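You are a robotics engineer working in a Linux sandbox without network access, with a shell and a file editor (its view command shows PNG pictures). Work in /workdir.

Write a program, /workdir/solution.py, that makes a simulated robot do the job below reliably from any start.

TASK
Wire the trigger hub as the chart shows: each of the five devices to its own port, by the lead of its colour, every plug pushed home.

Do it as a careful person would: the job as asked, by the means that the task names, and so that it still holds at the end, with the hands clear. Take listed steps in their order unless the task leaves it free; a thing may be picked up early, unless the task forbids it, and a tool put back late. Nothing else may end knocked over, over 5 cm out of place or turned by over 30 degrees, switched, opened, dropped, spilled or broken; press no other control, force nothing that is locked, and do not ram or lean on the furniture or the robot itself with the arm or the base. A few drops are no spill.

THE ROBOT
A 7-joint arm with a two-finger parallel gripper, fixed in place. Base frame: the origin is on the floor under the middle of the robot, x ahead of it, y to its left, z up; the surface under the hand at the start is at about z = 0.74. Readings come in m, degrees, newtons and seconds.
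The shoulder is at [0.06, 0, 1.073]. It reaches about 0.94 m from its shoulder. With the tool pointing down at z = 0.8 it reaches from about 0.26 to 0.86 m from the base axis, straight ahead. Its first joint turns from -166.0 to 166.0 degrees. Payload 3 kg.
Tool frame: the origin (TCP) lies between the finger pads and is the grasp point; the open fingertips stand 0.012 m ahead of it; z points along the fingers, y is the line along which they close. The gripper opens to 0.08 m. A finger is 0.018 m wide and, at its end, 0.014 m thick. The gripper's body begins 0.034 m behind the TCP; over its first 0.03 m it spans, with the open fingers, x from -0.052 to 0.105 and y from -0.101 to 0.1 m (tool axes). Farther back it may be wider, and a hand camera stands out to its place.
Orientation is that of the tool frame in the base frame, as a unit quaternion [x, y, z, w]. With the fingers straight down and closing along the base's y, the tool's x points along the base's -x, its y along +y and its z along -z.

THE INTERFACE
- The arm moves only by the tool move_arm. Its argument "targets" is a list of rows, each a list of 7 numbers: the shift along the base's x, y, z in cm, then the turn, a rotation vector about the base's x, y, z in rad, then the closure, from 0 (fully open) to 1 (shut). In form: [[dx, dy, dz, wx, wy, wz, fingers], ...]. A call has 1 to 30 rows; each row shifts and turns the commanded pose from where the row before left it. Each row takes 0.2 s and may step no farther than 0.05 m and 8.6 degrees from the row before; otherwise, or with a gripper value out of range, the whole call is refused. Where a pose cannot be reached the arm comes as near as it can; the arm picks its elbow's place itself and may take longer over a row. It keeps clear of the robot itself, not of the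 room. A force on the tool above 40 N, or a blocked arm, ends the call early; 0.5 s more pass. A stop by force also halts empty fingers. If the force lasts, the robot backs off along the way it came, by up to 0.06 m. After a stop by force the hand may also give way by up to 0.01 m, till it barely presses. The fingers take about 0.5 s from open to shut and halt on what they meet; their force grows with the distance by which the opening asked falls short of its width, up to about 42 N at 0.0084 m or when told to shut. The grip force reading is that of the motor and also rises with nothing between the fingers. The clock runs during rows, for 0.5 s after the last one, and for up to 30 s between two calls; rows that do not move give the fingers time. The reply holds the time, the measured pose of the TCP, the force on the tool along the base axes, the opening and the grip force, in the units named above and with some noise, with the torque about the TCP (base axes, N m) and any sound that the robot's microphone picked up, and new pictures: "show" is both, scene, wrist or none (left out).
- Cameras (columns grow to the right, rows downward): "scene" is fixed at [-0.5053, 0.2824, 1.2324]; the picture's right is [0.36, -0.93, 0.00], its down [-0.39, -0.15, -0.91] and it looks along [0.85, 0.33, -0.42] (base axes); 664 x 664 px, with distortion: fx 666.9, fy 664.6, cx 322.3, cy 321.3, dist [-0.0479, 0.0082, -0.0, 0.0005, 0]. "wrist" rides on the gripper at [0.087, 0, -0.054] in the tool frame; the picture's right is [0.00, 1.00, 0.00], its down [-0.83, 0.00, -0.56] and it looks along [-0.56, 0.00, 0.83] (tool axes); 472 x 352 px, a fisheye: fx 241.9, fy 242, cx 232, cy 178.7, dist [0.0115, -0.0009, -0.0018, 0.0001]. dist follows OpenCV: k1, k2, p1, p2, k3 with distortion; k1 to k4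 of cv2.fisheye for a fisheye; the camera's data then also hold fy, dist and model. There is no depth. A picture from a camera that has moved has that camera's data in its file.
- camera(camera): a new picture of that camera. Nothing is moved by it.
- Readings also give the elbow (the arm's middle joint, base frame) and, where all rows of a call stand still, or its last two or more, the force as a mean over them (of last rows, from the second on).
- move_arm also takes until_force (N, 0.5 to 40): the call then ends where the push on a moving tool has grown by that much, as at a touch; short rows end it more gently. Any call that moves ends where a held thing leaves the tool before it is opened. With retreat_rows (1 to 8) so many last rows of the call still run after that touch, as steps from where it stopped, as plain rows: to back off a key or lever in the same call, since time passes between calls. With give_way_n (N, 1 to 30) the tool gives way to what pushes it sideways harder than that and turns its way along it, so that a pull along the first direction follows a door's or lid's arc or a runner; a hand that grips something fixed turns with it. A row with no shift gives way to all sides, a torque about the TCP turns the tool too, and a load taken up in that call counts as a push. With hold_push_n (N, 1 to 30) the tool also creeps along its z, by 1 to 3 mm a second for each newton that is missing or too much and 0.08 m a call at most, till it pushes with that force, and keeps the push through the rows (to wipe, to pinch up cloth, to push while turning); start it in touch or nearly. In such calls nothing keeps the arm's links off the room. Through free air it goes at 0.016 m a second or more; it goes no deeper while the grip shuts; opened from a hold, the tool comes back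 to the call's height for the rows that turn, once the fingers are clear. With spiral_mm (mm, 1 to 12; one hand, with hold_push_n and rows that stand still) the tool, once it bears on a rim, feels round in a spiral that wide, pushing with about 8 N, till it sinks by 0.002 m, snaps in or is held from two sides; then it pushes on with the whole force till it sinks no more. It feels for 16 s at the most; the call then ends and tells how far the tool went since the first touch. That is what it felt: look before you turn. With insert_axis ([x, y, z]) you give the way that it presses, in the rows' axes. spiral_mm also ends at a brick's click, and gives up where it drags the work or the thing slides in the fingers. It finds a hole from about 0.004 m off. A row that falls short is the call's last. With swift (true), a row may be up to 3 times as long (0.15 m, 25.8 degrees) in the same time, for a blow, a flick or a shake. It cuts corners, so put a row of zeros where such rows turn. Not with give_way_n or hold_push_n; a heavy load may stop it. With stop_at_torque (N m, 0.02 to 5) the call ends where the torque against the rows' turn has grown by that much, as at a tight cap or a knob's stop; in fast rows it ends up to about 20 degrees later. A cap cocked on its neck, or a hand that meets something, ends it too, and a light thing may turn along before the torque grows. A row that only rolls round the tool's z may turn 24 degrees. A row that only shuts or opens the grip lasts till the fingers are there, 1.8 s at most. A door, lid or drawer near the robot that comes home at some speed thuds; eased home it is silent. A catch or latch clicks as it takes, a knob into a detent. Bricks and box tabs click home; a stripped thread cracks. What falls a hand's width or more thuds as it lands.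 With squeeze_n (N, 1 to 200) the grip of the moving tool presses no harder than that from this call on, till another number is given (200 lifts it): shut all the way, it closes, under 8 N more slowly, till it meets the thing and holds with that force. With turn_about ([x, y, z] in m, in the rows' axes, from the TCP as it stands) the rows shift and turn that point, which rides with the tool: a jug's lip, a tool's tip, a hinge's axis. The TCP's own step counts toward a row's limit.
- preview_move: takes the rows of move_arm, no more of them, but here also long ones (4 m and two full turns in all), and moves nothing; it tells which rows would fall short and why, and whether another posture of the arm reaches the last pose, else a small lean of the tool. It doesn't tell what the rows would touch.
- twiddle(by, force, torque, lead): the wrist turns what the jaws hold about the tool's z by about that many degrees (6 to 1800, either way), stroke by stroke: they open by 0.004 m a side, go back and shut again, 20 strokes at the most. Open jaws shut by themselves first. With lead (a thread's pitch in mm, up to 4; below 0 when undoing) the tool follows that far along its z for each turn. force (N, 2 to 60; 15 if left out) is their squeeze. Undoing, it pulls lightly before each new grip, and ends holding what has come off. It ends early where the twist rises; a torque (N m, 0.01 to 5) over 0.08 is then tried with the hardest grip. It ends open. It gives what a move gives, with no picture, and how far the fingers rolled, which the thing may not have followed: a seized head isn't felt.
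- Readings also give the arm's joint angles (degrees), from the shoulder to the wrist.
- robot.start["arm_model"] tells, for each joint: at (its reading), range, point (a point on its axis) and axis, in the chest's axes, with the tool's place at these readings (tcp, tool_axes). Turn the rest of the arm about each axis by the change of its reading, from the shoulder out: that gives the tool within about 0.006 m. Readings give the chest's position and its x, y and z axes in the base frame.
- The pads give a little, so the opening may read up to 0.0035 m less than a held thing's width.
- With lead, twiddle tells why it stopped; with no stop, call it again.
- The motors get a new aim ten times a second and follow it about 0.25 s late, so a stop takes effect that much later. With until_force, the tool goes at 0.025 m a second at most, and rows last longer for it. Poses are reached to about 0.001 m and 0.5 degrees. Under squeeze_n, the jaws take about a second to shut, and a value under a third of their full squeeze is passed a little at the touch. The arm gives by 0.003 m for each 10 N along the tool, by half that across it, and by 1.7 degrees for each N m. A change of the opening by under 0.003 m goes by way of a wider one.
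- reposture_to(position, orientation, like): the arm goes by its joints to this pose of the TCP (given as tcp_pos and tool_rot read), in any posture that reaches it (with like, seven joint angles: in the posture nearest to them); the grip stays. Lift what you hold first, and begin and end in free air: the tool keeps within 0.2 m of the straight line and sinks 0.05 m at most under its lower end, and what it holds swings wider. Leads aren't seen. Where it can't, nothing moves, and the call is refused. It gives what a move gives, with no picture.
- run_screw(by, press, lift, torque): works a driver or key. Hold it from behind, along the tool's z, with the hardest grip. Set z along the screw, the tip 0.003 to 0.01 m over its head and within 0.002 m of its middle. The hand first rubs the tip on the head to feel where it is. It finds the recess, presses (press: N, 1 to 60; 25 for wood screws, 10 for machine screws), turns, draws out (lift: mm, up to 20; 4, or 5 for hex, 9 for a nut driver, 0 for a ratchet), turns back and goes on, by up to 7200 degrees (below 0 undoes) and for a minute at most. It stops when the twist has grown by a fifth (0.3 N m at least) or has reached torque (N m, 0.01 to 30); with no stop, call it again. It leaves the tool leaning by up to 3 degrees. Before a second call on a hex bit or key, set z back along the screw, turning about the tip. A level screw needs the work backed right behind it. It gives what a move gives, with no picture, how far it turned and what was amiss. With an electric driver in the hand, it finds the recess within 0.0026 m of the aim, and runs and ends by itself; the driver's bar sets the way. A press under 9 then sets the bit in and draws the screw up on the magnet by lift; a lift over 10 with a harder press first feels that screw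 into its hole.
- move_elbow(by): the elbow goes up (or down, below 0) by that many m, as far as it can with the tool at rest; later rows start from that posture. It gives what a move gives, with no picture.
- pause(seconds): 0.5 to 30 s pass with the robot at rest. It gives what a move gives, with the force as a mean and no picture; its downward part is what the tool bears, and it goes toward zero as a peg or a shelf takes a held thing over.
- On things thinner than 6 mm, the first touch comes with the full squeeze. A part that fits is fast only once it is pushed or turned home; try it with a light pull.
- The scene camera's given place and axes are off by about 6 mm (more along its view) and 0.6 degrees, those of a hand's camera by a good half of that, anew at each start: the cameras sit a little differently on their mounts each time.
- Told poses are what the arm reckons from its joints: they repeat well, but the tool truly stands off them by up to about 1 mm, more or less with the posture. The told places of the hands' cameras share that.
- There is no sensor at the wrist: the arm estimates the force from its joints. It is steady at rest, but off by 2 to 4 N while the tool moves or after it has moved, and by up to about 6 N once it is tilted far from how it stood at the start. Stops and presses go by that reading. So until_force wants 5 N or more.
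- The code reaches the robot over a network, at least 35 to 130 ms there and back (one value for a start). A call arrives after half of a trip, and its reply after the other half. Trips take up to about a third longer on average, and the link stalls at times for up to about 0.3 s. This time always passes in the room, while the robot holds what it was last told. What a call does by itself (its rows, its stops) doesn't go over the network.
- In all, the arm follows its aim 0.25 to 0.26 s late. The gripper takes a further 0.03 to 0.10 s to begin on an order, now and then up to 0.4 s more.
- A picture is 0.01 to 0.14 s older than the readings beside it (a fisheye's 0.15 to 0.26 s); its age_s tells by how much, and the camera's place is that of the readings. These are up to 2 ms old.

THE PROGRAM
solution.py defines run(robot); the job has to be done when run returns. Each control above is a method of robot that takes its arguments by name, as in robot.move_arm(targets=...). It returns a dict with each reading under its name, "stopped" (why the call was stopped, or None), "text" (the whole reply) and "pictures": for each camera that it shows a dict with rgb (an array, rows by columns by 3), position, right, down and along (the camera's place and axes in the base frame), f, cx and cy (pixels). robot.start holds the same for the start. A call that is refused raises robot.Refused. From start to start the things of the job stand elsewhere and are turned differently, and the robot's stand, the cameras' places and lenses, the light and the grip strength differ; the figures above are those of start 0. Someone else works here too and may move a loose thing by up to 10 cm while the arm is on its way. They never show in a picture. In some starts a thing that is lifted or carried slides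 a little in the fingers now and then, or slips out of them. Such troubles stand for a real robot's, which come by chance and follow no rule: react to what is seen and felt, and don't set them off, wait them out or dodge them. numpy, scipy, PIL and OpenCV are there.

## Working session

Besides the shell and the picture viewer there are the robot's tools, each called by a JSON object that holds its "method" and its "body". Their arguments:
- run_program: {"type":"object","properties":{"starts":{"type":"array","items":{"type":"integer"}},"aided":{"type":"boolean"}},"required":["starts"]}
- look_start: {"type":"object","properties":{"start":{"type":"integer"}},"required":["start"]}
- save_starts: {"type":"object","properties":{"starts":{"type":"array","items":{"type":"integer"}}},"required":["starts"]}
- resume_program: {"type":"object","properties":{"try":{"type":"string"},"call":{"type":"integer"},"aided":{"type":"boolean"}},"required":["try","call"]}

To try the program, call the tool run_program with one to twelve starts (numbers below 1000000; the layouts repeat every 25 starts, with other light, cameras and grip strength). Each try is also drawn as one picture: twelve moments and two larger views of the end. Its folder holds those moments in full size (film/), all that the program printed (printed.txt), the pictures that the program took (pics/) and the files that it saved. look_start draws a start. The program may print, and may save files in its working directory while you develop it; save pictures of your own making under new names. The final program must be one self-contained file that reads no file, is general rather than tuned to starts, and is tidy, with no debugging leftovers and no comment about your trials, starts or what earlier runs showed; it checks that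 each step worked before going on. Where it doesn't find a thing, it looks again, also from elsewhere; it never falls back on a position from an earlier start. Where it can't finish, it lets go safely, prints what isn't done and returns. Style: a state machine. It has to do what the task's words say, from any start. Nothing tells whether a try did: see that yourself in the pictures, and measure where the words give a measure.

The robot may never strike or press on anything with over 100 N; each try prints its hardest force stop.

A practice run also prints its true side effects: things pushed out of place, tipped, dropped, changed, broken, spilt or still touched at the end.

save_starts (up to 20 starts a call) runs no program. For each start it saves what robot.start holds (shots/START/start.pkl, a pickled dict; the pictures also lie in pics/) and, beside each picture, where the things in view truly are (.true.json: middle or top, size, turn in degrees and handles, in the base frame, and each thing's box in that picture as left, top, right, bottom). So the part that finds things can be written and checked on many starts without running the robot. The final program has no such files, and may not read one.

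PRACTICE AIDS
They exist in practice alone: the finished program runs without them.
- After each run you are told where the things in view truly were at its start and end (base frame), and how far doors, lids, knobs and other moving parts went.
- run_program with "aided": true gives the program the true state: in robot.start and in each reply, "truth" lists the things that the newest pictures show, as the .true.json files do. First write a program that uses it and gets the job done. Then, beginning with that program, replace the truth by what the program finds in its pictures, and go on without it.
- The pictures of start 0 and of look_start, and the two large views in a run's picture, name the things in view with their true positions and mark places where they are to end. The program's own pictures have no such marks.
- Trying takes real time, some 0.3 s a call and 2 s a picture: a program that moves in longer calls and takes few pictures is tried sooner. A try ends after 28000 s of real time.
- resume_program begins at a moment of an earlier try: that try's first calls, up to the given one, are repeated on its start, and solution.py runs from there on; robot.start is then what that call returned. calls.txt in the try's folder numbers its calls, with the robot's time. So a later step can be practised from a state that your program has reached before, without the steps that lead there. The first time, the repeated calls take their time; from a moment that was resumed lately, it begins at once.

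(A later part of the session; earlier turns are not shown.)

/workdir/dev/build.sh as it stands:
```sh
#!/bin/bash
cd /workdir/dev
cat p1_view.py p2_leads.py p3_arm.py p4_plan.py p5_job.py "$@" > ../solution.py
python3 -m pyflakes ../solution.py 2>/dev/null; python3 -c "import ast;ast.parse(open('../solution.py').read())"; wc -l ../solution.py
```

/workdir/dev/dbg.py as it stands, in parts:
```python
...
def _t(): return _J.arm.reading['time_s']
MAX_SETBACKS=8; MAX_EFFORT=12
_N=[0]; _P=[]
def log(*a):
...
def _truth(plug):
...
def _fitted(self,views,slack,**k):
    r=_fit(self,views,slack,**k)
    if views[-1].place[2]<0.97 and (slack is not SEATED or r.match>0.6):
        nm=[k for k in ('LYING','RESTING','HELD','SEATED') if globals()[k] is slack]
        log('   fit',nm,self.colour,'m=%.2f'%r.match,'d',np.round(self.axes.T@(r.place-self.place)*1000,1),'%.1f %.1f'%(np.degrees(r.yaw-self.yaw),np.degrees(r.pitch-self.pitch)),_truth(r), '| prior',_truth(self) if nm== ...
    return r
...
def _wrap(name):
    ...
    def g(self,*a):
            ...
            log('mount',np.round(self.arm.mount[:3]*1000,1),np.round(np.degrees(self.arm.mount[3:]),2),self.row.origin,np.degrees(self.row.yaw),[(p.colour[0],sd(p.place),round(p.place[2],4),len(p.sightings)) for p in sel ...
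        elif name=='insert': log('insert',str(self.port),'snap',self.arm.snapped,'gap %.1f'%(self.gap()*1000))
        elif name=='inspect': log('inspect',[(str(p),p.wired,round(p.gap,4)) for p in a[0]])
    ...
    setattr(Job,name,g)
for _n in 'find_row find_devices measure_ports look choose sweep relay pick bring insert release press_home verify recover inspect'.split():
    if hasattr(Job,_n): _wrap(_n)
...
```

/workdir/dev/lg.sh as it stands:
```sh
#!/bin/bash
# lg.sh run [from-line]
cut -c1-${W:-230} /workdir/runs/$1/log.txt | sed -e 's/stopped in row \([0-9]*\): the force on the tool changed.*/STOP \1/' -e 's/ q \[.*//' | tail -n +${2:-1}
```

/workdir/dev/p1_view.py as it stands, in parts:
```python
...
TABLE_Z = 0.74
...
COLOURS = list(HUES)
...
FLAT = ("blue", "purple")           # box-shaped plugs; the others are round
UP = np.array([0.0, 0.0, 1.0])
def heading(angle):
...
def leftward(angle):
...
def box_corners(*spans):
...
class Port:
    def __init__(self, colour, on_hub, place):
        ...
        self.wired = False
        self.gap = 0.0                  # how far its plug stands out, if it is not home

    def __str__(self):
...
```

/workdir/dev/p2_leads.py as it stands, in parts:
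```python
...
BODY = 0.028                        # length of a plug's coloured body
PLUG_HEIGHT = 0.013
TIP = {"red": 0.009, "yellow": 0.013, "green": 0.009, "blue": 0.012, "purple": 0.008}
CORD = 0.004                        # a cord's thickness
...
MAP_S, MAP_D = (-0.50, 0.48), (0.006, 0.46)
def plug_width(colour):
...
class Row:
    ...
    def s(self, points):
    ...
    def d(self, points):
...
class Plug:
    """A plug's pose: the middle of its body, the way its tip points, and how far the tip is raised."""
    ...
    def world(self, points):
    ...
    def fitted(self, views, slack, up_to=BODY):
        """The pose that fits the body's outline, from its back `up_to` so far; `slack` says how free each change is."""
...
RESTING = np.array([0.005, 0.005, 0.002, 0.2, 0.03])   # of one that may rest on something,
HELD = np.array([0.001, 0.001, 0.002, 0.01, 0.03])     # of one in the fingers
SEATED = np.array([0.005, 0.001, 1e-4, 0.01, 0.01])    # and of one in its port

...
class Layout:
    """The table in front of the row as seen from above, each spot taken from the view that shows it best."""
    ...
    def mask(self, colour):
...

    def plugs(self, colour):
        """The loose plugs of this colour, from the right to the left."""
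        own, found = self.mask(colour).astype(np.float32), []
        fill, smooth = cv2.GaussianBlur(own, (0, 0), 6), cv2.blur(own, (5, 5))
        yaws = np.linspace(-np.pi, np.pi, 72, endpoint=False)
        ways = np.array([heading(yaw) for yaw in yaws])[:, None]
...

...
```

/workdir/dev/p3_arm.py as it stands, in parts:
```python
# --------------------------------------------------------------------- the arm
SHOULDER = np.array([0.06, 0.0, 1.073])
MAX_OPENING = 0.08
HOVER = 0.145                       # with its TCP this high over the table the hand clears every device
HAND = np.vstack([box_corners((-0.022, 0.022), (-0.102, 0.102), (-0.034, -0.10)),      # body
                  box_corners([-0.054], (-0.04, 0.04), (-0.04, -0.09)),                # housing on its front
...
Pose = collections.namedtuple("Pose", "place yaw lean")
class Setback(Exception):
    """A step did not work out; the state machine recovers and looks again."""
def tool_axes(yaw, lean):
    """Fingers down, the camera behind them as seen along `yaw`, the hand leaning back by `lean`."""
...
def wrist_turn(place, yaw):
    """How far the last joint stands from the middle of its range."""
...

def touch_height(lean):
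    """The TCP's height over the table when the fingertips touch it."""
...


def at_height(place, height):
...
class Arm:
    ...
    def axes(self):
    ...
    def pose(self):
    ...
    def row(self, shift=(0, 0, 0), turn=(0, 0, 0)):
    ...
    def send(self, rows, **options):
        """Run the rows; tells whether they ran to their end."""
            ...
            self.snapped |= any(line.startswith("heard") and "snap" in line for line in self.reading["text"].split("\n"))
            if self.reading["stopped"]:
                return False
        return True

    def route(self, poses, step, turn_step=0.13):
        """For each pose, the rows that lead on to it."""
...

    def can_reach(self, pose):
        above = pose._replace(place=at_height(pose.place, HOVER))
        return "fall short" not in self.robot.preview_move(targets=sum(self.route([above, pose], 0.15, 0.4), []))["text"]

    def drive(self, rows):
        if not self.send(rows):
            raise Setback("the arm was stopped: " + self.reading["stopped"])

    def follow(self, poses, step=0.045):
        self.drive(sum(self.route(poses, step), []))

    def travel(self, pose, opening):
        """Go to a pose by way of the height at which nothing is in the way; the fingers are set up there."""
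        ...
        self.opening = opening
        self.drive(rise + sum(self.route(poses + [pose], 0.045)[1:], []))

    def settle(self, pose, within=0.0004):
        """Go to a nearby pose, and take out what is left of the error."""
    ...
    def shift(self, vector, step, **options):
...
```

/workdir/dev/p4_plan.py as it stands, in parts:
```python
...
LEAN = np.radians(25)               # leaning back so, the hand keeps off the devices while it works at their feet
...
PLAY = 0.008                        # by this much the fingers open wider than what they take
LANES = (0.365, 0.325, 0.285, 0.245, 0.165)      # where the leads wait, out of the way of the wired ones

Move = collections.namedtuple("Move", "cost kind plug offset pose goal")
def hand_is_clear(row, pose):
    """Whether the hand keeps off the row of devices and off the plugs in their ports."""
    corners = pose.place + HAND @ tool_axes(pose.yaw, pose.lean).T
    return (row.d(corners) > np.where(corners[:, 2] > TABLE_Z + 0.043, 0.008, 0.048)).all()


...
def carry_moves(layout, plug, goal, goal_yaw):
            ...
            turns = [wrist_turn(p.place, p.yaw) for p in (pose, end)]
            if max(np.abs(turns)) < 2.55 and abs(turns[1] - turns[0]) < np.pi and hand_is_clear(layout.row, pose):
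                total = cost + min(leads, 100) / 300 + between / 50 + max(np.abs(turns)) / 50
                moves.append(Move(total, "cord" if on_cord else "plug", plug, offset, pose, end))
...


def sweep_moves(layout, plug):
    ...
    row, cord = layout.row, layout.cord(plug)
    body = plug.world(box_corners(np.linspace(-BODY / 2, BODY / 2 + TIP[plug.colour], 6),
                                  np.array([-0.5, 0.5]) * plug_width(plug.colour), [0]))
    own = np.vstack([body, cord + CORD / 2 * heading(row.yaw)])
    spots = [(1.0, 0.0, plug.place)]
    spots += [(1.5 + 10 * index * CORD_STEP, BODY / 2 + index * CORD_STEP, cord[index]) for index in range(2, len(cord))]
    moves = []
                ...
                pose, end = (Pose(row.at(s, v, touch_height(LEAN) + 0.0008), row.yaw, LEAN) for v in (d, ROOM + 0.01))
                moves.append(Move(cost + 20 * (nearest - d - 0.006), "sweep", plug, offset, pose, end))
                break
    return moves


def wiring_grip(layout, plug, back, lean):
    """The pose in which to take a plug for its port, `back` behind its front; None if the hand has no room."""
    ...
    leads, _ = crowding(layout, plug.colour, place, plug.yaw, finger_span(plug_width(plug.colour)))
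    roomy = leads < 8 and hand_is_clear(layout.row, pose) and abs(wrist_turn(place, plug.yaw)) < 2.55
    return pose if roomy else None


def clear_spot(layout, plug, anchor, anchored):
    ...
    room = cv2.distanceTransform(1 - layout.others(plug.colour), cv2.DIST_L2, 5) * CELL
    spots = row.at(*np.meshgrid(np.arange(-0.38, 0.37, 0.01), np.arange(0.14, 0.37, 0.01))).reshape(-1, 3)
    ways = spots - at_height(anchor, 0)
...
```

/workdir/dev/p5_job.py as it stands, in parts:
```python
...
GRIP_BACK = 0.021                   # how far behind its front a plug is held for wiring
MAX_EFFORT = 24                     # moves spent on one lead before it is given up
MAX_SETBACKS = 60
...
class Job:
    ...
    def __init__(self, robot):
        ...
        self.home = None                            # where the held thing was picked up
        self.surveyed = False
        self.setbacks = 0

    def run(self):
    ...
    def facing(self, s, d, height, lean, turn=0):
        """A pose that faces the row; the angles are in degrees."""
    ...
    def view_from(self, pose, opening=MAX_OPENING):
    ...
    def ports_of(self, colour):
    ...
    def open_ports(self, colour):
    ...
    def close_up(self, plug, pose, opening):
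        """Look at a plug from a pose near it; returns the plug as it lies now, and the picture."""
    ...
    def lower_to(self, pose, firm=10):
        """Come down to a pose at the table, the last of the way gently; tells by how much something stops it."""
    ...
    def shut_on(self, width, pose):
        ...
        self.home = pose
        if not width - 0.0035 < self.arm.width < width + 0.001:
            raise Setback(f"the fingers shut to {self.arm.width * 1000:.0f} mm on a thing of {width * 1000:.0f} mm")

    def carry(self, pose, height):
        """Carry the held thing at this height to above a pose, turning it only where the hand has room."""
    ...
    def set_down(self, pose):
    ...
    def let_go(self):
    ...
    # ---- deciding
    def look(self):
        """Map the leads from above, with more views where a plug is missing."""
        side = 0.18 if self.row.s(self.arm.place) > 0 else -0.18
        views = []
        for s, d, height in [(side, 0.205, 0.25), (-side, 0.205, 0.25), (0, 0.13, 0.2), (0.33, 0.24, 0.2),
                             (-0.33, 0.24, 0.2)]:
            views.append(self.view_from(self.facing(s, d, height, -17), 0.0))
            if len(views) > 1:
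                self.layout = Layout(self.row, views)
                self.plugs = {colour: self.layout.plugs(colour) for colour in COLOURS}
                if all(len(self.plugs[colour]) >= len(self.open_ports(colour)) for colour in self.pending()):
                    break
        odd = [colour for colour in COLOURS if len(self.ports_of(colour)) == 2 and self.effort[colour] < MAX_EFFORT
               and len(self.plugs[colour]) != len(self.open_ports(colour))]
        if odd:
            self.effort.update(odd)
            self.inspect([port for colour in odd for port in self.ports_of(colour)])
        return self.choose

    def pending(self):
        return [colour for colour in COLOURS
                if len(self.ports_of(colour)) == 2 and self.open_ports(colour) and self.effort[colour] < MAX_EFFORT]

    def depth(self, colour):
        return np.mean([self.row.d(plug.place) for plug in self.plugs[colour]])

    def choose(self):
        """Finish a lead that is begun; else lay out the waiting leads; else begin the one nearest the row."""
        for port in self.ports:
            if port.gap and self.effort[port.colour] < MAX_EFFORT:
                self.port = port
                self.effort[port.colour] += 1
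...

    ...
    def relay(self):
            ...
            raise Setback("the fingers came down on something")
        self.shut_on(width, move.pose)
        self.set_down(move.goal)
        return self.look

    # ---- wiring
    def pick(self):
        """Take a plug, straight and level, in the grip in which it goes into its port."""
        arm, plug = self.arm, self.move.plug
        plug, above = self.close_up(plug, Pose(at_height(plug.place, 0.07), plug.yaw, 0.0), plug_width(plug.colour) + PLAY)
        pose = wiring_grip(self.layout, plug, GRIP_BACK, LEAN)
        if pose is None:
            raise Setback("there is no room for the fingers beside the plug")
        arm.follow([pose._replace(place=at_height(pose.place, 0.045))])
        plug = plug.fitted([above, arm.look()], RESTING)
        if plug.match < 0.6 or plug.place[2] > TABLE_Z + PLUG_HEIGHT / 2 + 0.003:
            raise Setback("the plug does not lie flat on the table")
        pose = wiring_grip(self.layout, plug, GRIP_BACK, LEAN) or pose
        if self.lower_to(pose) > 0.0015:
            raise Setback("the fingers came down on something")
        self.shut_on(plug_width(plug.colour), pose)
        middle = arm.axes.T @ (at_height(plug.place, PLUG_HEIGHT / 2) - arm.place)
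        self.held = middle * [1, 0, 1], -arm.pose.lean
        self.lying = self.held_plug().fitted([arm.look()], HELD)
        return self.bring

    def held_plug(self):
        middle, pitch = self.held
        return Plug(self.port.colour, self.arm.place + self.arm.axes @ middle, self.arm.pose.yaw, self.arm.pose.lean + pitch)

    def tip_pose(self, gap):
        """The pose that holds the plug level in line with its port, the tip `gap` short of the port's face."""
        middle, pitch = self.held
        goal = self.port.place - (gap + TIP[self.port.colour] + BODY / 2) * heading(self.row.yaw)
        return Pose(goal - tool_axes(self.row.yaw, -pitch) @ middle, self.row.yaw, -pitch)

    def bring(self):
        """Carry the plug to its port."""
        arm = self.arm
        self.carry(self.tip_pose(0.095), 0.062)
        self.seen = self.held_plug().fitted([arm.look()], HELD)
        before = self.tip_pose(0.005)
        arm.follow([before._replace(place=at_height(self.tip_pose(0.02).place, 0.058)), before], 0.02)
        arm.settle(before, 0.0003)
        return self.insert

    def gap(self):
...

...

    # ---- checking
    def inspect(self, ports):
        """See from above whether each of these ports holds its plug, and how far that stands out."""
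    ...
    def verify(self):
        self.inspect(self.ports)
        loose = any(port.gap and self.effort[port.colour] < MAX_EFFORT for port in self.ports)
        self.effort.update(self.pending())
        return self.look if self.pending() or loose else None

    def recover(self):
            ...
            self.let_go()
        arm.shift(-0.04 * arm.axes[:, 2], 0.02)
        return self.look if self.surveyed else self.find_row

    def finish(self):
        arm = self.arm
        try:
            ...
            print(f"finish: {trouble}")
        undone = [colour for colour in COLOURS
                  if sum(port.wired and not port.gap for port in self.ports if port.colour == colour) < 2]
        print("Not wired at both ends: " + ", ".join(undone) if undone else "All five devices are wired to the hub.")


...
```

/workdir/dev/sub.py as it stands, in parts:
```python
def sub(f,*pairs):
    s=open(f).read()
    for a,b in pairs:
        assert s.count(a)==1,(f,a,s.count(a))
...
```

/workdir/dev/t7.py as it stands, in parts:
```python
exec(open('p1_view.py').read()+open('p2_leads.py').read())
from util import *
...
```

```bash
cd /workdir/dev && python3 - <<'E'
from sub import *
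sub('p2_leads.py',
('''    def plugs(self, colour):
        """The loose plugs of this colour, from the right to the left."""
        own, found = self.mask(colour).astype(np.float32), []
        fill, smooth = cv2.GaussianBlur(own, (0, 0), 6), cv2.blur(own, (5, 5))
''','''    def plugs(self, colour, wired):
        """The loose plugs of this colour, from the right to the left; those in the wired ports are left out."""
        own, found = self.mask(colour).astype(np.float32), []
        fill, smooth = cv2.GaussianBlur(own, (0, 0), 6), cv2.blur(own, (5, 5))
        for port in wired:
            fill[np.linalg.norm((self.points - port.place)[..., :2], axis=-1) < BODY + 0.004] = 0
'''),
('''HELD = np.array([0.001, 0.001, 0.002, 0.01, 0.03])     # of one in the fingers
''','''HELD = np.array([0.001, 0.001, 0.002, 0.01, 0.01])     # of one in the fingers,
SLID = np.array([0.004, 0.001, 0.005, 0.01, 0.15])     # of one that has slid in them
'''))
sub('p3_arm.py',
('''SHOULDER = np.array([0.06, 0.0, 1.073])
''','''SHOULDER = np.array([0.06, 0.0, 1.073])
WRIST = (0.207, 0.088)              # the wrist's middle lies so far behind the TCP, and so far off the tool's axis
STRETCH = 0.717                     # the farthest that it gets from the shoulder
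'''),
('''def touch_height(lean):''','''def in_reach(pose):
    """Whether a pose is neither too far off for the arm nor too near its base."""
    along = tool_axes(pose.yaw, pose.lean)[:, 2]
    wrist = pose.place - WRIST[0] * along - SHOULDER
    stretch = np.hypot(wrist @ along, np.linalg.norm(np.cross(wrist, along)) - WRIST[1])
    return stretch < STRETCH and np.hypot(*wrist[:2]) > 0.265 and abs(wrist_turn(pose.place, pose.yaw)) < 2.55


def touch_height(lean):'''),
('''            if self.reading["stopped"]:
                return False
        return True
''','''            if self.reading["stopped"] or "out of reach" in self.reading["text"]:
                return False
        return True
'''),
('''    def can_reach(self, pose):
        above = pose._replace(place=at_height(pose.place, HOVER))
        return "fall short" not in self.robot.preview_move(targets=sum(self.route([above, pose], 0.15, 0.4), []))["text"]

    def drive(self, rows):
        if not self.send(rows):
            raise Setback("the arm was stopped: " + self.reading["stopped"])

    def follow(self, poses, step=0.045):
        self.drive(sum(self.route(poses, step), []))
''','''    def drive(self, rows, goal):
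        self.send(rows)
        if self.reading["stopped"]:
            raise Setback("the arm was stopped: " + self.reading["stopped"])
        if np.linalg.norm(goal.place - self.place) > 0.008:
            raise Setback("the arm fell short of its goal")

    def follow(self, poses, step=0.045):
        self.drive(sum(self.route(poses, step), []), poses[-1])
'''),
('''        self.drive(rise + sum(self.route(poses + [pose], 0.045)[1:], []))
''','''        self.drive(rise + sum(self.route(poses + [pose], 0.045)[1:], []), pose)

    def raise_elbow(self):
        self.reading = self.robot.move_elbow(by=0.3)
'''))
sub('p4_plan.py',
('LANES = (0.365, 0.325, 0.285, 0.245, 0.165)      # where the leads wait, out of the way of the wired ones\n',
 '''LANES = (0.345, 0.305, 0.265, 0.225, 0.155)      # where the leads wait, out of the way of the wired ones
GRIPS = ((0.021, LEAN), (0.025, np.radians(28)), (0.027, np.radians(30)))      # a plug is held so far behind its
#                                   front and with such a lean; the later grips reach farther
'''),
('''    return (row.d(corners) > np.where(corners[:, 2] > TABLE_Z + 0.043, 0.008, 0.048)).all()
''','''    off_row = row.d(corners) > np.where(corners[:, 2] > TABLE_Z + 0.043, 0.008, 0.048)
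    return (off_row & (row.s(corners) > MAP_S[0])).all()
'''),
('''    """Whether the hand keeps off the row of devices and off the plugs in their ports."""''',
 '''    """Whether the hand keeps off the devices, off the plugs in their ports, and over the mapped part of the table."""'''),
('''            if max(np.abs(turns)) < 2.55 and abs(turns[1] - turns[0]) < np.pi and hand_is_clear(layout.row, pose):
''','''            if abs(turns[1] - turns[0]) < np.pi and all(in_reach(p) and hand_is_clear(layout.row, p) for p in (pose, end)):
'''),
('''    body = plug.world(box_corners(np.linspace(-BODY / 2, BODY / 2 + TIP[plug.colour], 6),
                                  np.array([-0.5, 0.5]) * plug_width(plug.colour), [0]))
    own = np.vstack([body, cord + CORD / 2 * heading(row.yaw)])
''','''    body = plug.world(box_corners(np.linspace(-BODY / 2, BODY / 2 + TIP[plug.colour], 6),
                                  np.array([-0.5, 0.5]) * plug_width(plug.colour), [0]))
    overhang = 0.0075 if plug.colour in FLAT else 0.003      # of the leaning fingers, at the plug's height
    own = np.vstack([body + overhang * heading(row.yaw), cord + CORD / 2 * heading(row.yaw)])
'''),
('''                moves.append(Move(cost + 20 * (nearest - d - 0.006), "sweep", plug, offset, pose, end))
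                break
''','''                if in_reach(pose) and hand_is_clear(row, end):
                    moves.append(Move(cost + 20 * (nearest - d - 0.006), "sweep", plug, offset, pose, end))
                    break
'''),
('''    roomy = leads < 8 and hand_is_clear(layout.row, pose) and abs(wrist_turn(place, plug.yaw)) < 2.55
    return pose if roomy else None
''','''    return pose if leads < 8 and hand_is_clear(layout.row, pose) and in_reach(pose) else None


def grip_for(port, yaw):
    """The first of the grips in which the arm can push a plug home in this port."""
    for back, lean in GRIPS:
        place = port.place - (back - 0.004) * heading(yaw) + (touch_height(lean) - PLUG_HEIGHT / 2) * UP
        if in_reach(Pose(place, yaw, lean)):
            break
    return back, lean
'''),
('np.arange(0.14, 0.37, 0.01)','np.arange(0.14, 0.33, 0.01)'))
E
grep -n "GRIP_BACK\|can_reach" p5_job.py
```

```text
4:GRIP_BACK = 0.021                   # how far behind its front a plug is held for wiring
255:        pose = wiring_grip(self.layout, plug, GRIP_BACK, LEAN)
257:        if pose is not None and self.arm.can_reach(pose):
308:        pose = wiring_grip(self.layout, plug, GRIP_BACK, LEAN)
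315:        pose = wiring_grip(self.layout, plug, GRIP_BACK, LEAN) or pose
```

```bash
cd /workdir/dev && python3 - <<'E'
from sub import *
sub('p5_job.py',
('''GRIP_BACK = 0.021                   # how far behind its front a plug is held for wiring
''',''),
('''        self.surveyed = False
        self.setbacks = 0
''','''        self.attempts = 0                           # at pushing the held plug in
        self.surveyed = False
        self.setbacks = 0
'''))
between('p5_job.py','    def look(self):','    def pending(self):','''    def look(self):
        """Map the leads from above, with more views where a plug is missing."""
        side = 0.18 if self.row.s(self.arm.place) > 0 else -0.18
        views = []
        for s, d, height in [(side, 0.205, 0.25), (-side, 0.205, 0.25), (0, 0.13, 0.2), (0.33, 0.24, 0.2),
                             (-0.33, 0.24, 0.2)]:
            views.append(self.view_from(self.facing(s, d, height, -17), 0.0))
            if len(views) == 1:
                self.arm.raise_elbow()
                continue
            self.layout = Layout(self.row, views)
            self.find_plugs()
            if all(len(self.plugs[colour]) >= len(self.open_ports(colour)) for colour in self.pending()):
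                break
        doubtful = [port for port in self.ports if self.effort[port.colour] < MAX_EFFORT and (
            len(self.plugs[port.colour]) != len(self.open_ports(port.colour))
            or any(np.linalg.norm((plug.place - port.place)[:2]) < BODY for plug in self.plugs[port.colour]))]
        if doubtful:
            self.inspect(doubtful)
            self.find_plugs()
        return self.choose

    def find_plugs(self):
        self.plugs = {colour: self.layout.plugs(colour, [port for port in self.ports_of(colour) if port.wired])
                      for colour in COLOURS}

''')
sub('p5_job.py',
('''        pose = wiring_grip(self.layout, plug, GRIP_BACK, LEAN)
        moves = []
        if pose is not None and self.arm.can_reach(pose):
            moves.append(Move(-2.0, "wire", plug, 0.0, pose, None))
''','''        pose = wiring_grip(self.layout, plug, *grip_for(self.port, self.row.yaw))
        moves = [] if pose is None else [Move(-2.0, "wire", plug, 0.0, pose, None)]
'''),
('''        if not width - 0.0035 < self.arm.width < width + 0.001:
''','''        if not min(width, PLUG_HEIGHT) - 0.0035 < self.arm.width < width + 0.001:
'''),
('''        self.shut_on(width, move.pose)
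        self.set_down(move.goal)
        return self.look
''','''        self.shut_on(width, move.pose)
        on_edge = self.arm.width < width - 0.0035
        self.set_down(move.goal)
        return self.topple if on_edge else self.look

    def topple(self):
        """Push over the flat plug that stands on its narrow side between the open fingers."""
        arm = self.arm
        arm.follow([Pose(at_height(arm.place, touch_height(0) + 0.0145), arm.pose.yaw, 0.0)], 0.01)
        sideways = leftward(arm.pose.yaw)
        arm.shift(0.02 * sideways * np.copysign(1, sideways @ heading(self.row.yaw)), 0.004)
        return self.look
'''))
between('p5_job.py','    def pick(self):','    # ---- checking','''    def pick(self):
        """Take a plug, straight and level, in the grip in which it goes into its port."""
        arm, plug, grip = self.arm, self.move.plug, grip_for(self.port, self.row.yaw)
        width = plug_width(plug.colour)
        plug, above = self.close_up(plug, Pose(at_height(plug.place, 0.07), plug.yaw, 0.0), width + PLAY)
        pose = wiring_grip(self.layout, plug, *grip)
        if pose is None:
            raise Setback("there is no room for the fingers beside the plug")
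        arm.follow([pose._replace(place=at_height(pose.place, 0.045))])
        plug = plug.fitted([above, arm.look()], RESTING)
        if plug.match < 0.6 or plug.place[2] > TABLE_Z + PLUG_HEIGHT / 2 + 0.003:
            raise Setback("the plug does not lie flat on the table")
        pose = wiring_grip(self.layout, plug, *grip) or pose
        if self.lower_to(pose) > 0.0015:
            raise Setback("the fingers came down on something")
        self.shut_on(width, pose)
        if arm.width < width - 0.0035:
            self.let_go()
            return self.topple
        self.take(Plug(plug.colour, at_height(plug.place, PLUG_HEIGHT / 2), plug.yaw), centred=True)
        self.attempts = 0
        self.carry(self.tip_pose(SIGHTING_GAP), CARRY_HEIGHT)
        return self.aim

    def take(self, plug, centred=False):
        """Note how a plug sits in the fingers."""
        middle = self.arm.axes.T @ (plug.place - self.arm.place)
        self.held = middle * [1, not centred, 1], plug.pitch - self.arm.pose.lean

    def held_plug(self):
        (middle, pitch), pose = self.held, self.arm.pose
        return Plug(self.port.colour, pose.place + self.arm.axes @ middle, pose.yaw, pose.lean + pitch)

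    def tip_pose(self, gap, height=None):
        """The pose that holds the plug level in line with its port, the tip `gap` short of the port's face."""
        middle, pitch = self.held
        goal = self.port.place - (gap + TIP[self.port.colour] + BODY / 2) * heading(self.row.yaw)
        place = goal - tool_axes(self.row.yaw, -pitch) @ middle
        return Pose(place if height is None else at_height(place, height), self.row.yaw, -pitch)

    def gap(self):
        """How far the held plug's body is from the port's face."""
        return self.row.d(self.held_plug().tip) - self.row.d(self.port.place) + TIP[self.port.colour]

    def aim(self):
        """See how the plug sits in the fingers now, and set its tip before the port."""
        arm, view = self.arm, self.arm.look()
        expected = self.held_plug()
        plug = expected.fitted([view], HELD)
        if plug.match < 0.8 or np.linalg.norm(plug.tip - expected.tip) > 0.003:
            plug = max(plug, expected.fitted([view], SLID), key=lambda fit: fit.match)
        if plug.match < 0.6 or not LEAN - 0.06 < arm.pose.lean - plug.pitch < LEAN + 0.2:
            raise Setback("the plug has slid in the fingers")
        self.take(plug)
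        arm.follow([self.tip_pose(0.02, CARRY_HEIGHT - 0.004), self.tip_pose(0.005)], 0.02)
        arm.settle(self.tip_pose(0.005), 0.0003)
        return self.insert

    def insert(self):
        """Push the plug in till it snaps home, feeling round for the socket if the tip lands on its rim."""
        arm, way = self.arm, heading(self.row.yaw)
        arm.snapped = False
        self.attempts += 1
        arm.shift((self.gap() + 0.007) * way, 0.0012, until_force=18)
        if not arm.snapped and arm.reading["stopped"]:
            arm.send([arm.row()] * 5, hold_push_n=20, spiral_mm=4, insert_axis=way.tolist())
        if arm.snapped or self.gap() < TIP[self.port.colour] - 0.005:
            return self.release
        if self.attempts > 2:
            raise Setback(f"the plug did not go into {self.port}")
        arm.follow([arm.pose._replace(place=arm.place - 0.018 * way), self.tip_pose(SIGHTING_GAP, CARRY_HEIGHT)], 0.015)
        return self.aim

    def release(self):
        arm, port = self.arm, self.port
        arm.shift(-0.002 * heading(self.row.yaw), 0.002)
        self.let_go()
        arm.follow([arm.pose._replace(place=arm.place - 0.045 * arm.axes[:, 2])], 0.02)
        self.inspect([port])
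        return self.look

    def press_home(self):
        """Take hold of a plug that stands out of its port, to push it home."""
        arm, port, (back, lean) = self.arm, self.port, GRIPS[-1]
        plug = Plug(port.colour, port.place - (port.gap + BODY / 2) * heading(self.row.yaw), self.row.yaw)
        pose = Pose(plug.place + (BODY / 2 - back) * heading(plug.yaw) + 0.008 * UP, plug.yaw, lean + 0.05)
        arm.travel(pose._replace(place=pose.place - 0.04 * tool_axes(pose.yaw, pose.lean)[:, 2]),
                   plug_width(port.colour) + PLAY)
        if self.lower_to(pose) > 0.003:
            raise Setback("the fingers came down on something")
        self.shut_on(plug_width(port.colour), None)
        self.take(plug)
        self.attempts = 2
        return self.insert

''')
sub('p5_job.py',
('MAX_EFFORT = 24 ','''CARRY_HEIGHT = 0.062                # of the TCP, with a plug on its way to a port
SIGHTING_GAP = 0.095                # this far from its port a held plug shows clear of the port's plate
MAX_EFFORT = 24 '''),
('''        arm.shift(-0.04 * arm.axes[:, 2], 0.02)
        return self.look if self.surveyed else self.find_row
''','''        arm.shift(-0.04 * arm.axes[:, 2], 0.02)
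        outward = (arm.place - SHOULDER) * [1, 1, 0]
        arm.shift(outward * max(0.33 / np.linalg.norm(outward) - 1, 0), 0.02)
        return self.look if self.surveyed else self.find_row
'''))
sub('dbg.py',
("('LYING','RESTING','HELD','SEATED')","('LYING','RESTING','HELD','SLID','SEATED')"),
("_truth(self) if nm==['HELD'] else ''","_truth(self) if nm==['HELD'] else ''"),
("MAX_SETBACKS=8; MAX_EFFORT=12","MAX_SETBACKS=14; MAX_EFFORT=16"),
("if views[-1].place[2]<0.97 and (slack is not SEATED or r.match>0.6):","if views[-1].place[2]<0.97 and slack is not SEATED:"),
("pick bring insert","topple pick aim insert"),
("log('insert',str(self.port),'snap',self.arm.snapped,'gap %.1f'%(self.gap()*1000))","log('insert',str(self.port),'snap',self.arm.snapped,'gap %.1f'%(self.gap()*1000),'->',r.__name__)"),
)
E
./build.sh dbg.py
```

```text
1269 ../solution.py
```

```bash
cd /workdir/dev && python3 - <<'E'
from sub import *
sub('p1_view.py',
('''        self.gap = 0.0                  # how far its plug stands out, if it is not home
''','''        self.gap = 0.0                  # how far its plug is seen to stand out
        self.firm = False               # its plug snapped in, or was pressed a second time

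    @property
    def done(self):
        return self.wired and self.firm and not self.gap
'''))
sub('p5_job.py',
('''            if port.gap and self.effort[port.colour] < MAX_EFFORT:
''','''            if port.wired and not port.done and self.effort[port.colour] < MAX_EFFORT:
'''),
('''        arm.shift(-0.002 * heading(self.row.yaw), 0.002)
''','''        port.firm = arm.snapped or port.wired
        arm.shift(-0.002 * heading(self.row.yaw), 0.002)
'''),
('''        loose = any(port.gap and self.effort[port.colour] < MAX_EFFORT for port in self.ports)
''','''        loose = any(port.wired and not port.done and self.effort[port.colour] < MAX_EFFORT for port in self.ports)
'''),
('''        undone = [colour for colour in COLOURS
                  if sum(port.wired and not port.gap for port in self.ports if port.colour == colour) < 2]
''','''        undone = [colour for colour in COLOURS if sum(port.done for port in self.ports if port.colour == colour) < 2]
'''))
E
./build.sh dbg.py
```

```text
1274 ../solution.py
```

{"method": "run_program", "body": {"starts": [0,1,3,8], "aided": true}}

```text
start 0: the program ran to its end; ended at 682 s after 430 calls; force stops 0; side effects: none; picture: runs/010_start0/film.png
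truly, at the start (base frame, m): blue lead middle [0.148, 0.669, 0.743]; blue plug middle [-0.066, 0.685, 0.746], turned 85.0 degrees; blue plug middle [0.363, 0.653, 0.746], turned -93.0 degrees; red lead middle [0.297, 0.616, 0.745]; red plug middle [0.083, 0.617, 0.746], turned -92.0 degrees; red plug middle [0.511, 0.632, 0.746], turned 95.0 degrees; yellow lead middle [0.231, 0.68, 0.743]; yellow plug middle [0.446, 0.665, 0.746], turned -93.0 degrees; yellow plug middle [0.017, 0.709, 0.746], turned 79.0 degrees; green lead middle [0.344, 0.506, 0.743]; green plug middle [0.557, 0.494, 0.746], turned -93.0 degrees; green plug middle [0.13, 0.519, 0.746], turned 87.0 degrees; purple lead middle [0.19, 0.576, 0.743]; purple plug middle [0.403, 0.59, 0.746], turned -84.0 degrees; purple plug middle [-0.022, 0.563, 0.746], turned 89.0 degrees
truly, at the end (base frame, m): blue lead middle [0.138, 0.505, 0.743]; blue plug middle [-0.077, 0.501, 0.746], turned 89.0 degrees; blue plug middle [0.353, 0.503, 0.746], turned -93.0 degrees; red lead middle [0.143, 0.461, 0.745]; red plug middle [-0.072, 0.465, 0.747], turned -90.0 degrees; red plug middle [0.356, 0.465, 0.746], turned 91.0 degrees; yellow lead middle [0.265, 0.599, 0.752]; yellow plug middle [0.405, 0.718, 0.772], turned -180.0 degrees; yellow plug middle [0.057, 0.582, 0.747], turned -100.0 degrees; green lead middle [0.352, 0.39, 0.743]; green plug middle [0.566, 0.387, 0.747], turned -95.0 degrees; green plug middle [0.138, 0.384, 0.746], turned 90.0 degrees; purple lead middle [0.35, 0.428, 0.743]; purple plug middle [0.563, 0.427, 0.746], turned -93.0 degrees; purple plug middle [0.137, 0.425, 0.746], turned 90.0 degrees; wiring chart middle [0.235, 0.928, 0.873], turned 0.0 degrees
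relay: the yellow plug is not where it was
relay: the yellow plug is not where it was
relay: the yellow plug is not where it was
relay: the yellow plug is not where it was
relay: the yellow plug is not where it was
relay: the yellow plug is not where it was
relay: the yellow plug is not where it was
sweep: the yellow plug is not where it was
relay: the yellow plug is not where it was
relay: the yellow plug is not where it was
sweep: the yellow plug is not where it was
relay: the yellow plug is not where it was
relay: the yellow plug is not where it was
aim: the plug has slid in the fingers
Not wired at both ends: red, yellow, green, blue, purple
time 682.0 effort {'green': 2, 'purple': 2, 'red': 2, 'blue': 5, 'yellow': 16} setbacks 14

start 1: the program ran to its end; ended at 811 s after 516 calls; force stops 0; side effects: none; picture: runs/010_start1/film.png
truly, at the start (base frame, m): blue lead middle [0.61, -0.072, 0.743]; blue plug middle [0.617, 0.143, 0.746], turned -2.0 degrees; blue plug middle [0.6, -0.287, 0.746], turned 178.0 degrees; red lead middle [0.506, -0.038, 0.743]; red plug middle [0.49, 0.175, 0.746], turned 4.0 degrees; red plug middle [0.522, -0.251, 0.746], turned -176.0 degrees; yellow lead middle [0.644, -0.196, 0.743]; yellow plug middle [0.647, -0.412, 0.746], turned -179.0 degrees; yellow plug middle [0.641, 0.02, 0.746], turned 1.0 degrees; green lead middle [0.458, -0.19, 0.743]; green plug middle [0.488, -0.402, 0.746], turned -172.0 degrees; green plug middle [0.429, 0.022, 0.746], turned 8.0 degrees; purple lead middle [0.555, -0.211, 0.743]; purple plug middle [0.572, -0.423, 0.746], turned -175.0 degrees; purple plug middle [0.536, 0.002, 0.746], turned 5.0 degrees
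truly, at the end (base frame, m): blue lead middle [0.516, 0.021, 0.75]; blue plug middle [0.465, 0.218, 0.746], turned -6.0 degrees; blue plug middle [0.667, -0.093, 0.772], turned -90.0 degrees; red lead middle [0.382, -0.047, 0.743]; red plug middle [0.377, 0.167, 0.747], turned 6.0 degrees; red plug middle [0.374, -0.261, 0.747], turned 178.0 degrees; yellow lead middle [0.545, -0.164, 0.749]; yellow plug middle [0.668, -0.305, 0.772], turned -90.0 degrees; yellow plug middle [0.519, 0.043, 0.747], turned -5.0 degrees; green lead middle [0.337, -0.254, 0.743]; green plug middle [0.335, -0.468, 0.747], turned 176.0 degrees; green plug middle [0.335, -0.04, 0.747], turned -1.0 degrees; purple lead middle [0.42, -0.266, 0.743]; purple plug middle [0.415, -0.48, 0.746], turned 179.0 degrees; purple plug middle [0.413, -0.053, 0.746], turned 6.0 degrees; wiring chart middle [0.87, -0.188, 0.873], turned -89.0 degrees
relay: the arm fell short of its goal
relay: the arm fell short of its goal
relay: the yellow plug is not where it was
sweep: the yellow plug is not where it was
relay: the yellow plug is not where it was
relay: the yellow plug is not where it was
relay: the yellow plug is not where it was
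relay: the yellow plug is not where it was
relay: the yellow plug is not where it was
relay: the yellow plug is not where it was
sweep: the yellow plug is not where it was
relay: the yellow plug is not where it was
relay: the yellow plug is not where it was
aim: the plug has slid in the fingers
Not wired at both ends: red, yellow, green, blue, purple
time 810.6 effort {'green': 4, 'red': 2, 'purple': 3, 'blue': 6, 'yellow': 16} setbacks 14

start 3: the program ran to its end; ended at 772 s after 493 calls; force stops 0; side effects: none; picture: runs/010_start3/film.png
truly, at the start (base frame, m): blue lead middle [0.248, 0.631, 0.743]; blue plug middle [0.032, 0.636, 0.746], turned 88.0 degrees; blue plug middle [0.463, 0.624, 0.746], turned -92.0 degrees; red lead middle [0.038, 0.563, 0.743]; red plug middle [-0.176, 0.567, 0.746], turned 89.0 degrees; red plug middle [0.251, 0.559, 0.746], turned -91.0 degrees; yellow lead middle [0.309, 0.673, 0.743]; yellow plug middle [0.525, 0.66, 0.746], turned -93.0 degrees; yellow plug middle [0.094, 0.684, 0.746], turned 87.0 degrees; green lead middle [0.344, 0.53, 0.743]; green plug middle [0.557, 0.545, 0.746], turned -86.0 degrees; green plug middle [0.131, 0.516, 0.746], turned 94.0 degrees; purple lead middle [0.235, 0.592, 0.743]; purple plug middle [0.449, 0.586, 0.746], turned -91.0 degrees; purple plug middle [0.022, 0.596, 0.746], turned 89.0 degrees
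truly, at the end (base frame, m): blue lead middle [0.022, 0.62, 0.756]; blue plug middle [-0.105, 0.717, 0.772], turned 0.0 degrees; blue plug middle [0.143, 0.717, 0.772], turned 0.0 degrees; red lead middle [0.072, 0.43, 0.743]; red plug middle [-0.141, 0.425, 0.747], turned 89.0 degrees; red plug middle [0.285, 0.429, 0.747], turned -95.0 degrees; yellow lead middle [0.224, 0.591, 0.749]; yellow plug middle [0.355, 0.718, 0.772], turned 0.0 degrees; yellow plug middle [0.025, 0.595, 0.747], turned 72.0 degrees; green lead middle [0.327, 0.389, 0.743]; green plug middle [0.54, 0.386, 0.747], turned -88.0 degrees; green plug middle [0.114, 0.389, 0.747], turned 95.0 degrees; purple lead middle [0.387, 0.562, 0.749]; purple plug middle [0.51, 0.716, 0.772], turned 0.0 degrees; purple plug middle [0.2, 0.468, 0.746], turned 109.0 degrees; wiring chart middle [0.157, 0.923, 0.873], turned 0.0 degrees
relay: the yellow plug is not where it was
relay: the yellow plug is not where it was
relay: the yellow plug is not where it was
relay: the yellow plug is not where it was
sweep: the yellow plug is not where it was
relay: the yellow plug is not where it was
relay: the yellow plug is not where it was
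relay: the yellow plug is not where it was
relay: the yellow plug is not where it was
relay: the yellow plug is not where it was
relay: the yellow plug is not where it was
relay: the yellow plug is not where it was
release: the arm fell short of its goal
look: the arm fell short of its goal
Not wired at both ends: red, yellow, green, purple
time 771.6 effort {'green': 2, 'red': 2, 'purple': 3, 'blue': 5, 'yellow': 16} setbacks 14

start 8: the program ran to its end; ended at 607 s after 363 calls; force stops 0; side effects: none; picture: runs/010_start8/film.png
truly, at the start (base frame, m): blue lead middle [0.608, 0.034, 0.744]; blue plug middle [0.626, 0.249, 0.746], turned -7.0 degrees; blue plug middle [0.596, -0.182, 0.746], turned 177.0 degrees; red lead middle [0.508, -0.02, 0.743]; red plug middle [0.507, 0.193, 0.746], turned 0.0 degrees; red plug middle [0.508, -0.234, 0.746], turned -180.0 degrees; yellow lead middle [0.586, -0.121, 0.743]; yellow plug middle [0.541, -0.333, 0.746], turned 169.0 degrees; yellow plug middle [0.627, 0.09, 0.746], turned -11.0 degrees; green lead middle [0.431, -0.094, 0.743]; green plug middle [0.435, -0.308, 0.746], turned -179.0 degrees; green plug middle [0.426, 0.12, 0.746], turned 1.0 degrees; purple lead middle [0.563, -0.108, 0.744]; purple plug middle [0.591, -0.32, 0.746], turned -175.0 degrees; purple plug middle [0.53, 0.102, 0.746], turned 8.0 degrees; new element middle [0.555, -0.565, 0.765], turned -90.0 degrees
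truly, at the end (base frame, m): blue lead middle [0.459, 0.067, 0.744]; blue plug middle [0.453, 0.281, 0.746], turned 6.0 degrees; blue plug middle [0.454, -0.148, 0.747], turned -179.0 degrees; red lead middle [0.404, 0.053, 0.743]; red plug middle [0.377, 0.261, 0.747], turned 22.0 degrees; red plug middle [0.373, -0.156, 0.747], turned 170.0 degrees; yellow lead middle [0.522, -0.113, 0.743]; yellow plug middle [0.512, -0.329, 0.747], turned -179.0 degrees; yellow plug middle [0.534, 0.103, 0.746], turned -1.0 degrees; green lead middle [0.36, -0.167, 0.743]; green plug middle [0.335, -0.378, 0.747], turned 177.0 degrees; green plug middle [0.406, 0.041, 0.747], turned -14.0 degrees; purple lead middle [0.485, -0.144, 0.744]; purple plug middle [0.529, -0.349, 0.746], turned -180.0 degrees; purple plug middle [0.428, 0.057, 0.749], turned 5.0 degrees; wiring chart middle [0.874, -0.009, 0.873], turned -91.0 degrees
relay: the arm fell short of its goal
relay: the arm fell short of its goal
relay: the arm fell short of its goal
relay: the arm fell short of its goal
relay: the arm fell short of its goal
relay: the arm fell short of its goal
relay: the arm fell short of its goal
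relay: the purple plug is not where it was
relay: the purple plug is not where it was
relay: the purple plug is not where it was
relay: the purple plug is not where it was
relay: the purple plug is not where it was
relay: the purple plug is not where it was
relay: the yellow plug is not where it was
Not wired at both ends: red, yellow, green, blue, purple
time 606.7 effort {'green': 8, 'red': 2, 'purple': 8, 'blue': 4, 'yellow': 2} setbacks 14
```

```bash
cd /workdir; W=200 dev/lg.sh 010_start3 | grep -n "" | sed -n '/insert the yellow/,$p' | grep -v "send {'until_force': \(8\|10\)}" | head -90; python3 dev/mont.py tmp/m.png 4 1 $(ls runs/010_start3/map_*.png | tail -20)
```

```text
53:[219|374|p57] insert the yellow port of the device snap True gap 0.2 -> release
54:[224|380|p58] inspect [('the yellow port of the device', True, 0.0)]
55:[232|394|p62] inspect [('the yellow port of the hub', False, 0.0), ('the yellow port of the device', True, 0.0)]
56:[232|394|p62] choose -> relay ('cord', 'yellow', '0.078', '(-0.186,0.078)', '-19', '(0.124,0.134)', '1.60')
57:[234|397|p63]    fit ['LYING'] yellow m=0.12 d [-8.2 32.   0. ] 42.7 0.0 err [ 16.4  -5.3 -25. ] yaw 18 pitch 0.0 tilt 91 ft [0.764, 0.779] | prior 
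58:[234|397|p63] relay RAISED Setback('the yellow plug is not where it was')
59:[244|414|p67] inspect [('the yellow port of the hub', False, 0.0), ('the yellow port of the device', True, 0.0)]
60:[244|414|p67] choose -> relay ('cord', 'yellow', '0.094', '(-0.181,0.093)', '-19', '(0.108,0.130)', '1.76')
61:[246|418|p68]    fit ['LYING'] yellow m=0.25 d [-38.3  21.4  -0. ] 13.7 -0.0 err [-13.9  -0.2 -25. ] yaw -10 pitch -0.0 tilt 91 ft [0.764, 0.779] | prior 
62:[246|418|p68] relay RAISED Setback('the yellow plug is not where it was')
63:[256|434|p72] inspect [('the yellow port of the hub', False, 0.0), ('the yellow port of the device', True, 0.0)]
64:[256|434|p72] choose -> relay ('cord', 'yellow', '0.126', '(-0.141,0.103)', '-47', '(0.077,0.123)', '2.08')
65:[258|437|p73]    fit ['LYING'] yellow m=0.14 d [-31.9  -5.4  -0. ] -19.8 -0.0 err [  3.2 -31.3 -25. ] yaw -43 pitch -0.0 tilt 91 ft [0.764, 0.779] | prior 
66:[258|437|p73] relay RAISED Setback('the yellow plug is not where it was')
67:[268|453|p77] inspect [('the yellow port of the hub', False, 0.0), ('the yellow port of the device', True, 0.0)]
68:[268|453|p77] choose -> relay ('cord', 'yellow', '0.110', '(-0.177,0.109)', '-18', '(0.092,0.127)', '1.92')
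69:[270|456|p78]    fit ['LYING'] yellow m=0.16 d [16.1 25.9  0. ] 20.7 0.0 err [ 36.9 -13.1 -25. ] yaw -3 pitch 0.0 tilt 91 ft [0.764, 0.779] | prior 
70:[270|456|p78] relay RAISED Setback('the yellow plug is not where it was')
71:[280|472|p82] inspect [('the yellow port of the hub', False, 0.0), ('the yellow port of the device', True, 0.0)]
72:[280|472|p82] choose -> sweep ('sweep', 'yellow', '0.086', '(-0.172,0.052)', '0', '(-0.172,0.135)', '2.22')
73:[282|475|p83]    fit ['LYING'] yellow m=0.30 d [-0.1 39.3  0. ] -9.5 0.0 err [ 22.6  20.4 -25. ] yaw -36 pitch 0.0 tilt 91 ft [0.764, 0.779] | prior 
74:[282|475|p83] sweep RAISED Setback('the yellow plug is not where it was')
75:[293|491|p87] inspect [('the yellow port of the hub', False, 0.0), ('the yellow port of the device', True, 0.0)]
76:[293|491|p87] choose -> relay ('cord', 'yellow', '0.126', '(-0.178,0.125)', '-14', '(0.077,0.123)', '2.08')
77:[295|495|p88]    fit ['LYING'] yellow m=0.23 d [14.3 25.6  0. ] 30.6 0.0 err [ 34.9 -18.5 -25. ] yaw 6 pitch 0.0 tilt 91 ft [0.764, 0.779] | prior 
78:[295|495|p88] relay RAISED Setback('the yellow plug is not where it was')
79:[305|510|p92] inspect [('the yellow port of the hub', False, 0.0), ('the yellow port of the device', True, 0.0)]
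80:[305|510|p92] choose -> relay ('cord', 'yellow', '0.126', '(-0.166,0.121)', '-22', '(0.077,0.123)', '2.08')
81:[307|513|p93]    fit ['LYING'] yellow m=0.22 d [16.7 29.2  0. ] 13.0 -0.0 err [ 42.9  -3.7 -25. ] yaw -15 pitch -0.0 tilt 91 ft [0.764, 0.779] | prior 
82:[307|513|p93] relay RAISED Setback('the yellow plug is not where it was')
83:[317|530|p97] inspect [('the yellow port of the hub', False, 0.0), ('the yellow port of the device', True, 0.0)]
84:[317|530|p97] choose -> relay ('cord', 'yellow', '0.142', '(-0.164,0.138)', '-19', '(0.061,0.120)', '2.24')
85:[319|533|p98]    fit ['LYING'] yellow m=0.37 d [16.4 32.   0. ] -3.5 -0.0 err [ 40.6  10.1 -25. ] yaw -28 pitch 0.0 tilt 91 ft [0.764, 0.779] | prior 
86:[319|533|p98] relay RAISED Setback('the yellow plug is not where it was')
87:[329|550|p102] inspect [('the yellow port of the hub', False, 0.0), ('the yellow port of the device', True, 0.0)]
88:[329|550|p102] choose -> relay ('cord', 'yellow', '0.158', '(-0.160,0.155)', '-18', '(0.046,0.117)', '2.40')
89:[331|554|p103]    fit ['LYING'] yellow m=0.24 d [ 2.9 26.2  0. ] 2.4 -0.0 err [ 26.1   0.8 -25. ] yaw -21 pitch -0.0 tilt 91 ft [0.764, 0.779] | prior 
90:[331|554|p103] relay RAISED Setback('the yellow plug is not where it was')
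91:[341|569|p107] inspect [('the yellow port of the hub', False, 0.0), ('the yellow port of the device', True, 0.0)]
92:[341|569|p107] choose -> relay ('cord', 'yellow', '0.174', '(-0.156,0.168)', '-19', '(0.030,0.113)', '2.56')
93:[343|573|p108]    fit ['LYING'] yellow m=0.47 d [ 3.  15.2  0. ] 17.4 -0.0 err [ 23.9 -17.5 -25. ] yaw -7 pitch -0.0 tilt 91 ft [0.764, 0.779] | prior 
94:[343|573|p108] relay RAISED Setback('the yellow plug is not where it was')
95:[353|590|p112] inspect [('the yellow port of the hub', False, 0.0), ('the yellow port of the device', True, 0.0)]
96:[353|590|p112] choose -> relay ('cord', 'yellow', '0.078', '(-0.187,0.078)', '-17', '(0.124,0.134)', '1.60')
97:[355|594|p113]    fit ['LYING'] yellow m=0.22 d [-18.9  22.6  -0. ] -6.2 -0.0 err [  5.3  -1.9 -25. ] yaw -29 pitch -0.0 tilt 91 ft [0.764, 0.779] | prior 
98:[355|594|p113] relay RAISED Setback('the yellow plug is not where it was')
99:[365|609|p117] inspect [('the yellow port of the hub', False, 0.0), ('the yellow port of the device', True, 0.0)]
100:[365|609|p117] choose -> relay ('cord', 'yellow', '0.094', '(-0.182,0.092)', '-19', '(0.108,0.130)', '1.76')
101:[367|612|p118]    fit ['LYING'] yellow m=0.08 d [-10.2  40.5   0. ] 35.8 0.0 err [ 21.1   3.8 -25. ] yaw 12 pitch 0.0 tilt 91 ft [0.764, 0.779] | prior 
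102:[367|612|p118] relay RAISED Setback('the yellow plug is not where it was')
103:[373|621|p120] choose -> pick ('wire', 'blue', '0.000', '(-0.117,0.225)', '-89', None, '-2.00')
104:[375|626|p121]    fit ['LYING'] blue m=0.83 d [-1.7  0.4 -0. ] 0.0 -0.0 err [-3.7  1.9 -0. ] yaw -0 pitch -0.0 tilt 90 ft [0.74, 0.753] | prior 
105:[377|628|p122]    fit ['RESTING'] blue m=0.95 d [ 1.8  0.2 -0.9] -0.2 -2.3 err [-1.8  2.1 -1. ] yaw -0 pitch -2.3 tilt 90 ft [0.74, 0.753] | prior 
107:[382|637|p123]    fit ['HELD'] blue m=1.00 d [-0.3  0.  -0.3] 0.1 0.1 err [-0.4  1.1 -0.9] yaw -0 pitch 0.1 tilt 92 ft [0.786, 0.801] | prior err [-0.1  1.  -0.6] yaw -0 pitch 0.0 tilt 92 ft [0.786, 0
108:[388|646|p123]    send {'until_force': 18} (0.042,0.021) h=0.0406 F [0.4 1.3 0.8] w 0.0165 ['heard: snap', "STOP 20
109:[388|646|p123] insert the blue port of the hub snap True gap 0.6 -> release
110:[393|652|p124] inspect [('the blue port of the hub', True, 0.0)]
111:[397|660|p126] choose -> pick ('wire', 'blue', '0.000', '(0.343,0.217)', '82', None, '-2.00')
112:[399|665|p127]    fit ['LYING'] blue m=0.85 d [ 0.5  0.3 -0. ] 0.6 -0.0 err [-2.2 -0.8 -0. ] yaw 0 pitch -0.0 tilt 90 ft [0.74, 0.753] | prior 
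113:[401|667|p128]    fit ['RESTING'] blue m=0.90 d [ 2.3  0.  -0.9] -0.1 -1.9 err [ 0.1 -0.8 -0.9] yaw -0 pitch -1.9 tilt 90 ft [0.74, 0.753] | prior 
115:[409|678|p129]    fit ['HELD'] blue m=0.78 d [-0.6  0.1 -0.6] -0.0 0.3 err [ 0.1  1.6 -0.7] yaw 0 pitch 0.2 tilt 91 ft [0.786, 0.8] | prior err [ 0.6  1.5 -0.1] yaw 0 pitch -0.1 tilt 91 ft [0.786, 0.8
116:[409|678|p129]    fit ['SLID'] blue m=0.74 d [-2.7  0.1 -1.2] 0.1 4.5 err [-2.2  1.5 -1.2] yaw 0 pitch 4.4 tilt 91 ft [0.786, 0.8] | prior 
117:[415|687|p129]    send {'until_force': 18} (0.291,0.021) h=0.0416 F [1.9 1.  0.7] w 0.0165 ['heard: snap', "STOP 19
118:[415|687|p129] insert the blue port of the device snap True gap 1.0 -> release
119:[420|694|p130] inspect [('the blue port of the device', False, 0.0)]
120:[434|722|p137] inspect [('the blue port of the hub', True, 0.0), ('the blue port of the device', True, 0.0)]
121:[434|722|p137] choose -> pick ('wire', 'purple', '0.000', '(-0.323,0.262)', '-92', None, '-2.00')
122:[436|727|p138]    fit ['LYING'] purple m=0.81 d [-2.6  0.4 -0. ] -0.8 -0.0 err [-3.8  1.5 -0. ] yaw 1 pitch -0.0 tilt 90 ft [0.74, 0.753] | prior 
123:[438|730|p139]    fit ['RESTING'] purple m=0.88 d [ 1.6  0.4 -0.6] -0.6 -3.1 err [-2.2  1.9 -0.7] yaw 0 pitch -3.1 tilt 90 ft [0.74, 0.753] | prior 
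125:[445|740|p140]    fit ['HELD'] purple m=0.92 d [ 0.9 -0.1 -0.8] 0.1 -0.6 err [ 0.5  0.9 -1.1] yaw 1 pitch -0.4 tilt 90 ft [0.787, 0.8] | prior err [-0.3  1.1 -0.3] yaw 1 pitch 0.1 tilt 90 ft [0.787, 0
126:[451|748|p140]    send {'until_force': 18} (-0.326,0.023) h=0.0411 F [ 1.2  1.3 -0.2] w 0.0165 ['heard: snap', "STOP 16
127:[451|748|p140] insert the purple port of the device snap True gap 0.8 -> release
128:[455|754|p140]    send {} (-0.326,0.062) h=0.1456 F [ 0.3 -0.2 -1.3] w 0.0 ['out of reach, approached as far as the arm can: row 7 (row 7: the arm is stretched; short by 0.004 m and 6.0 degrees)']
129:[455|754|p140] inspect RAISED Setback('the arm fell short of its goal')
130:[455|754|p140] release RAISED Setback('the arm fell short of its goal')
131:[463|769|p142]    send {} (-0.283,0.082) h=0.1533 F [1.1 0.1 1.1] w 0.0 ['out of reach, approached as far as the arm can: row 13 (row 13: the arm is stretched; short by 0.045 m and 0.0 degrees)']
132:[463|769|p142] inspect RAISED Setback('the arm fell short of its goal')
133:[463|769|p142] look RAISED Setback('the arm fell short of its goal')
```

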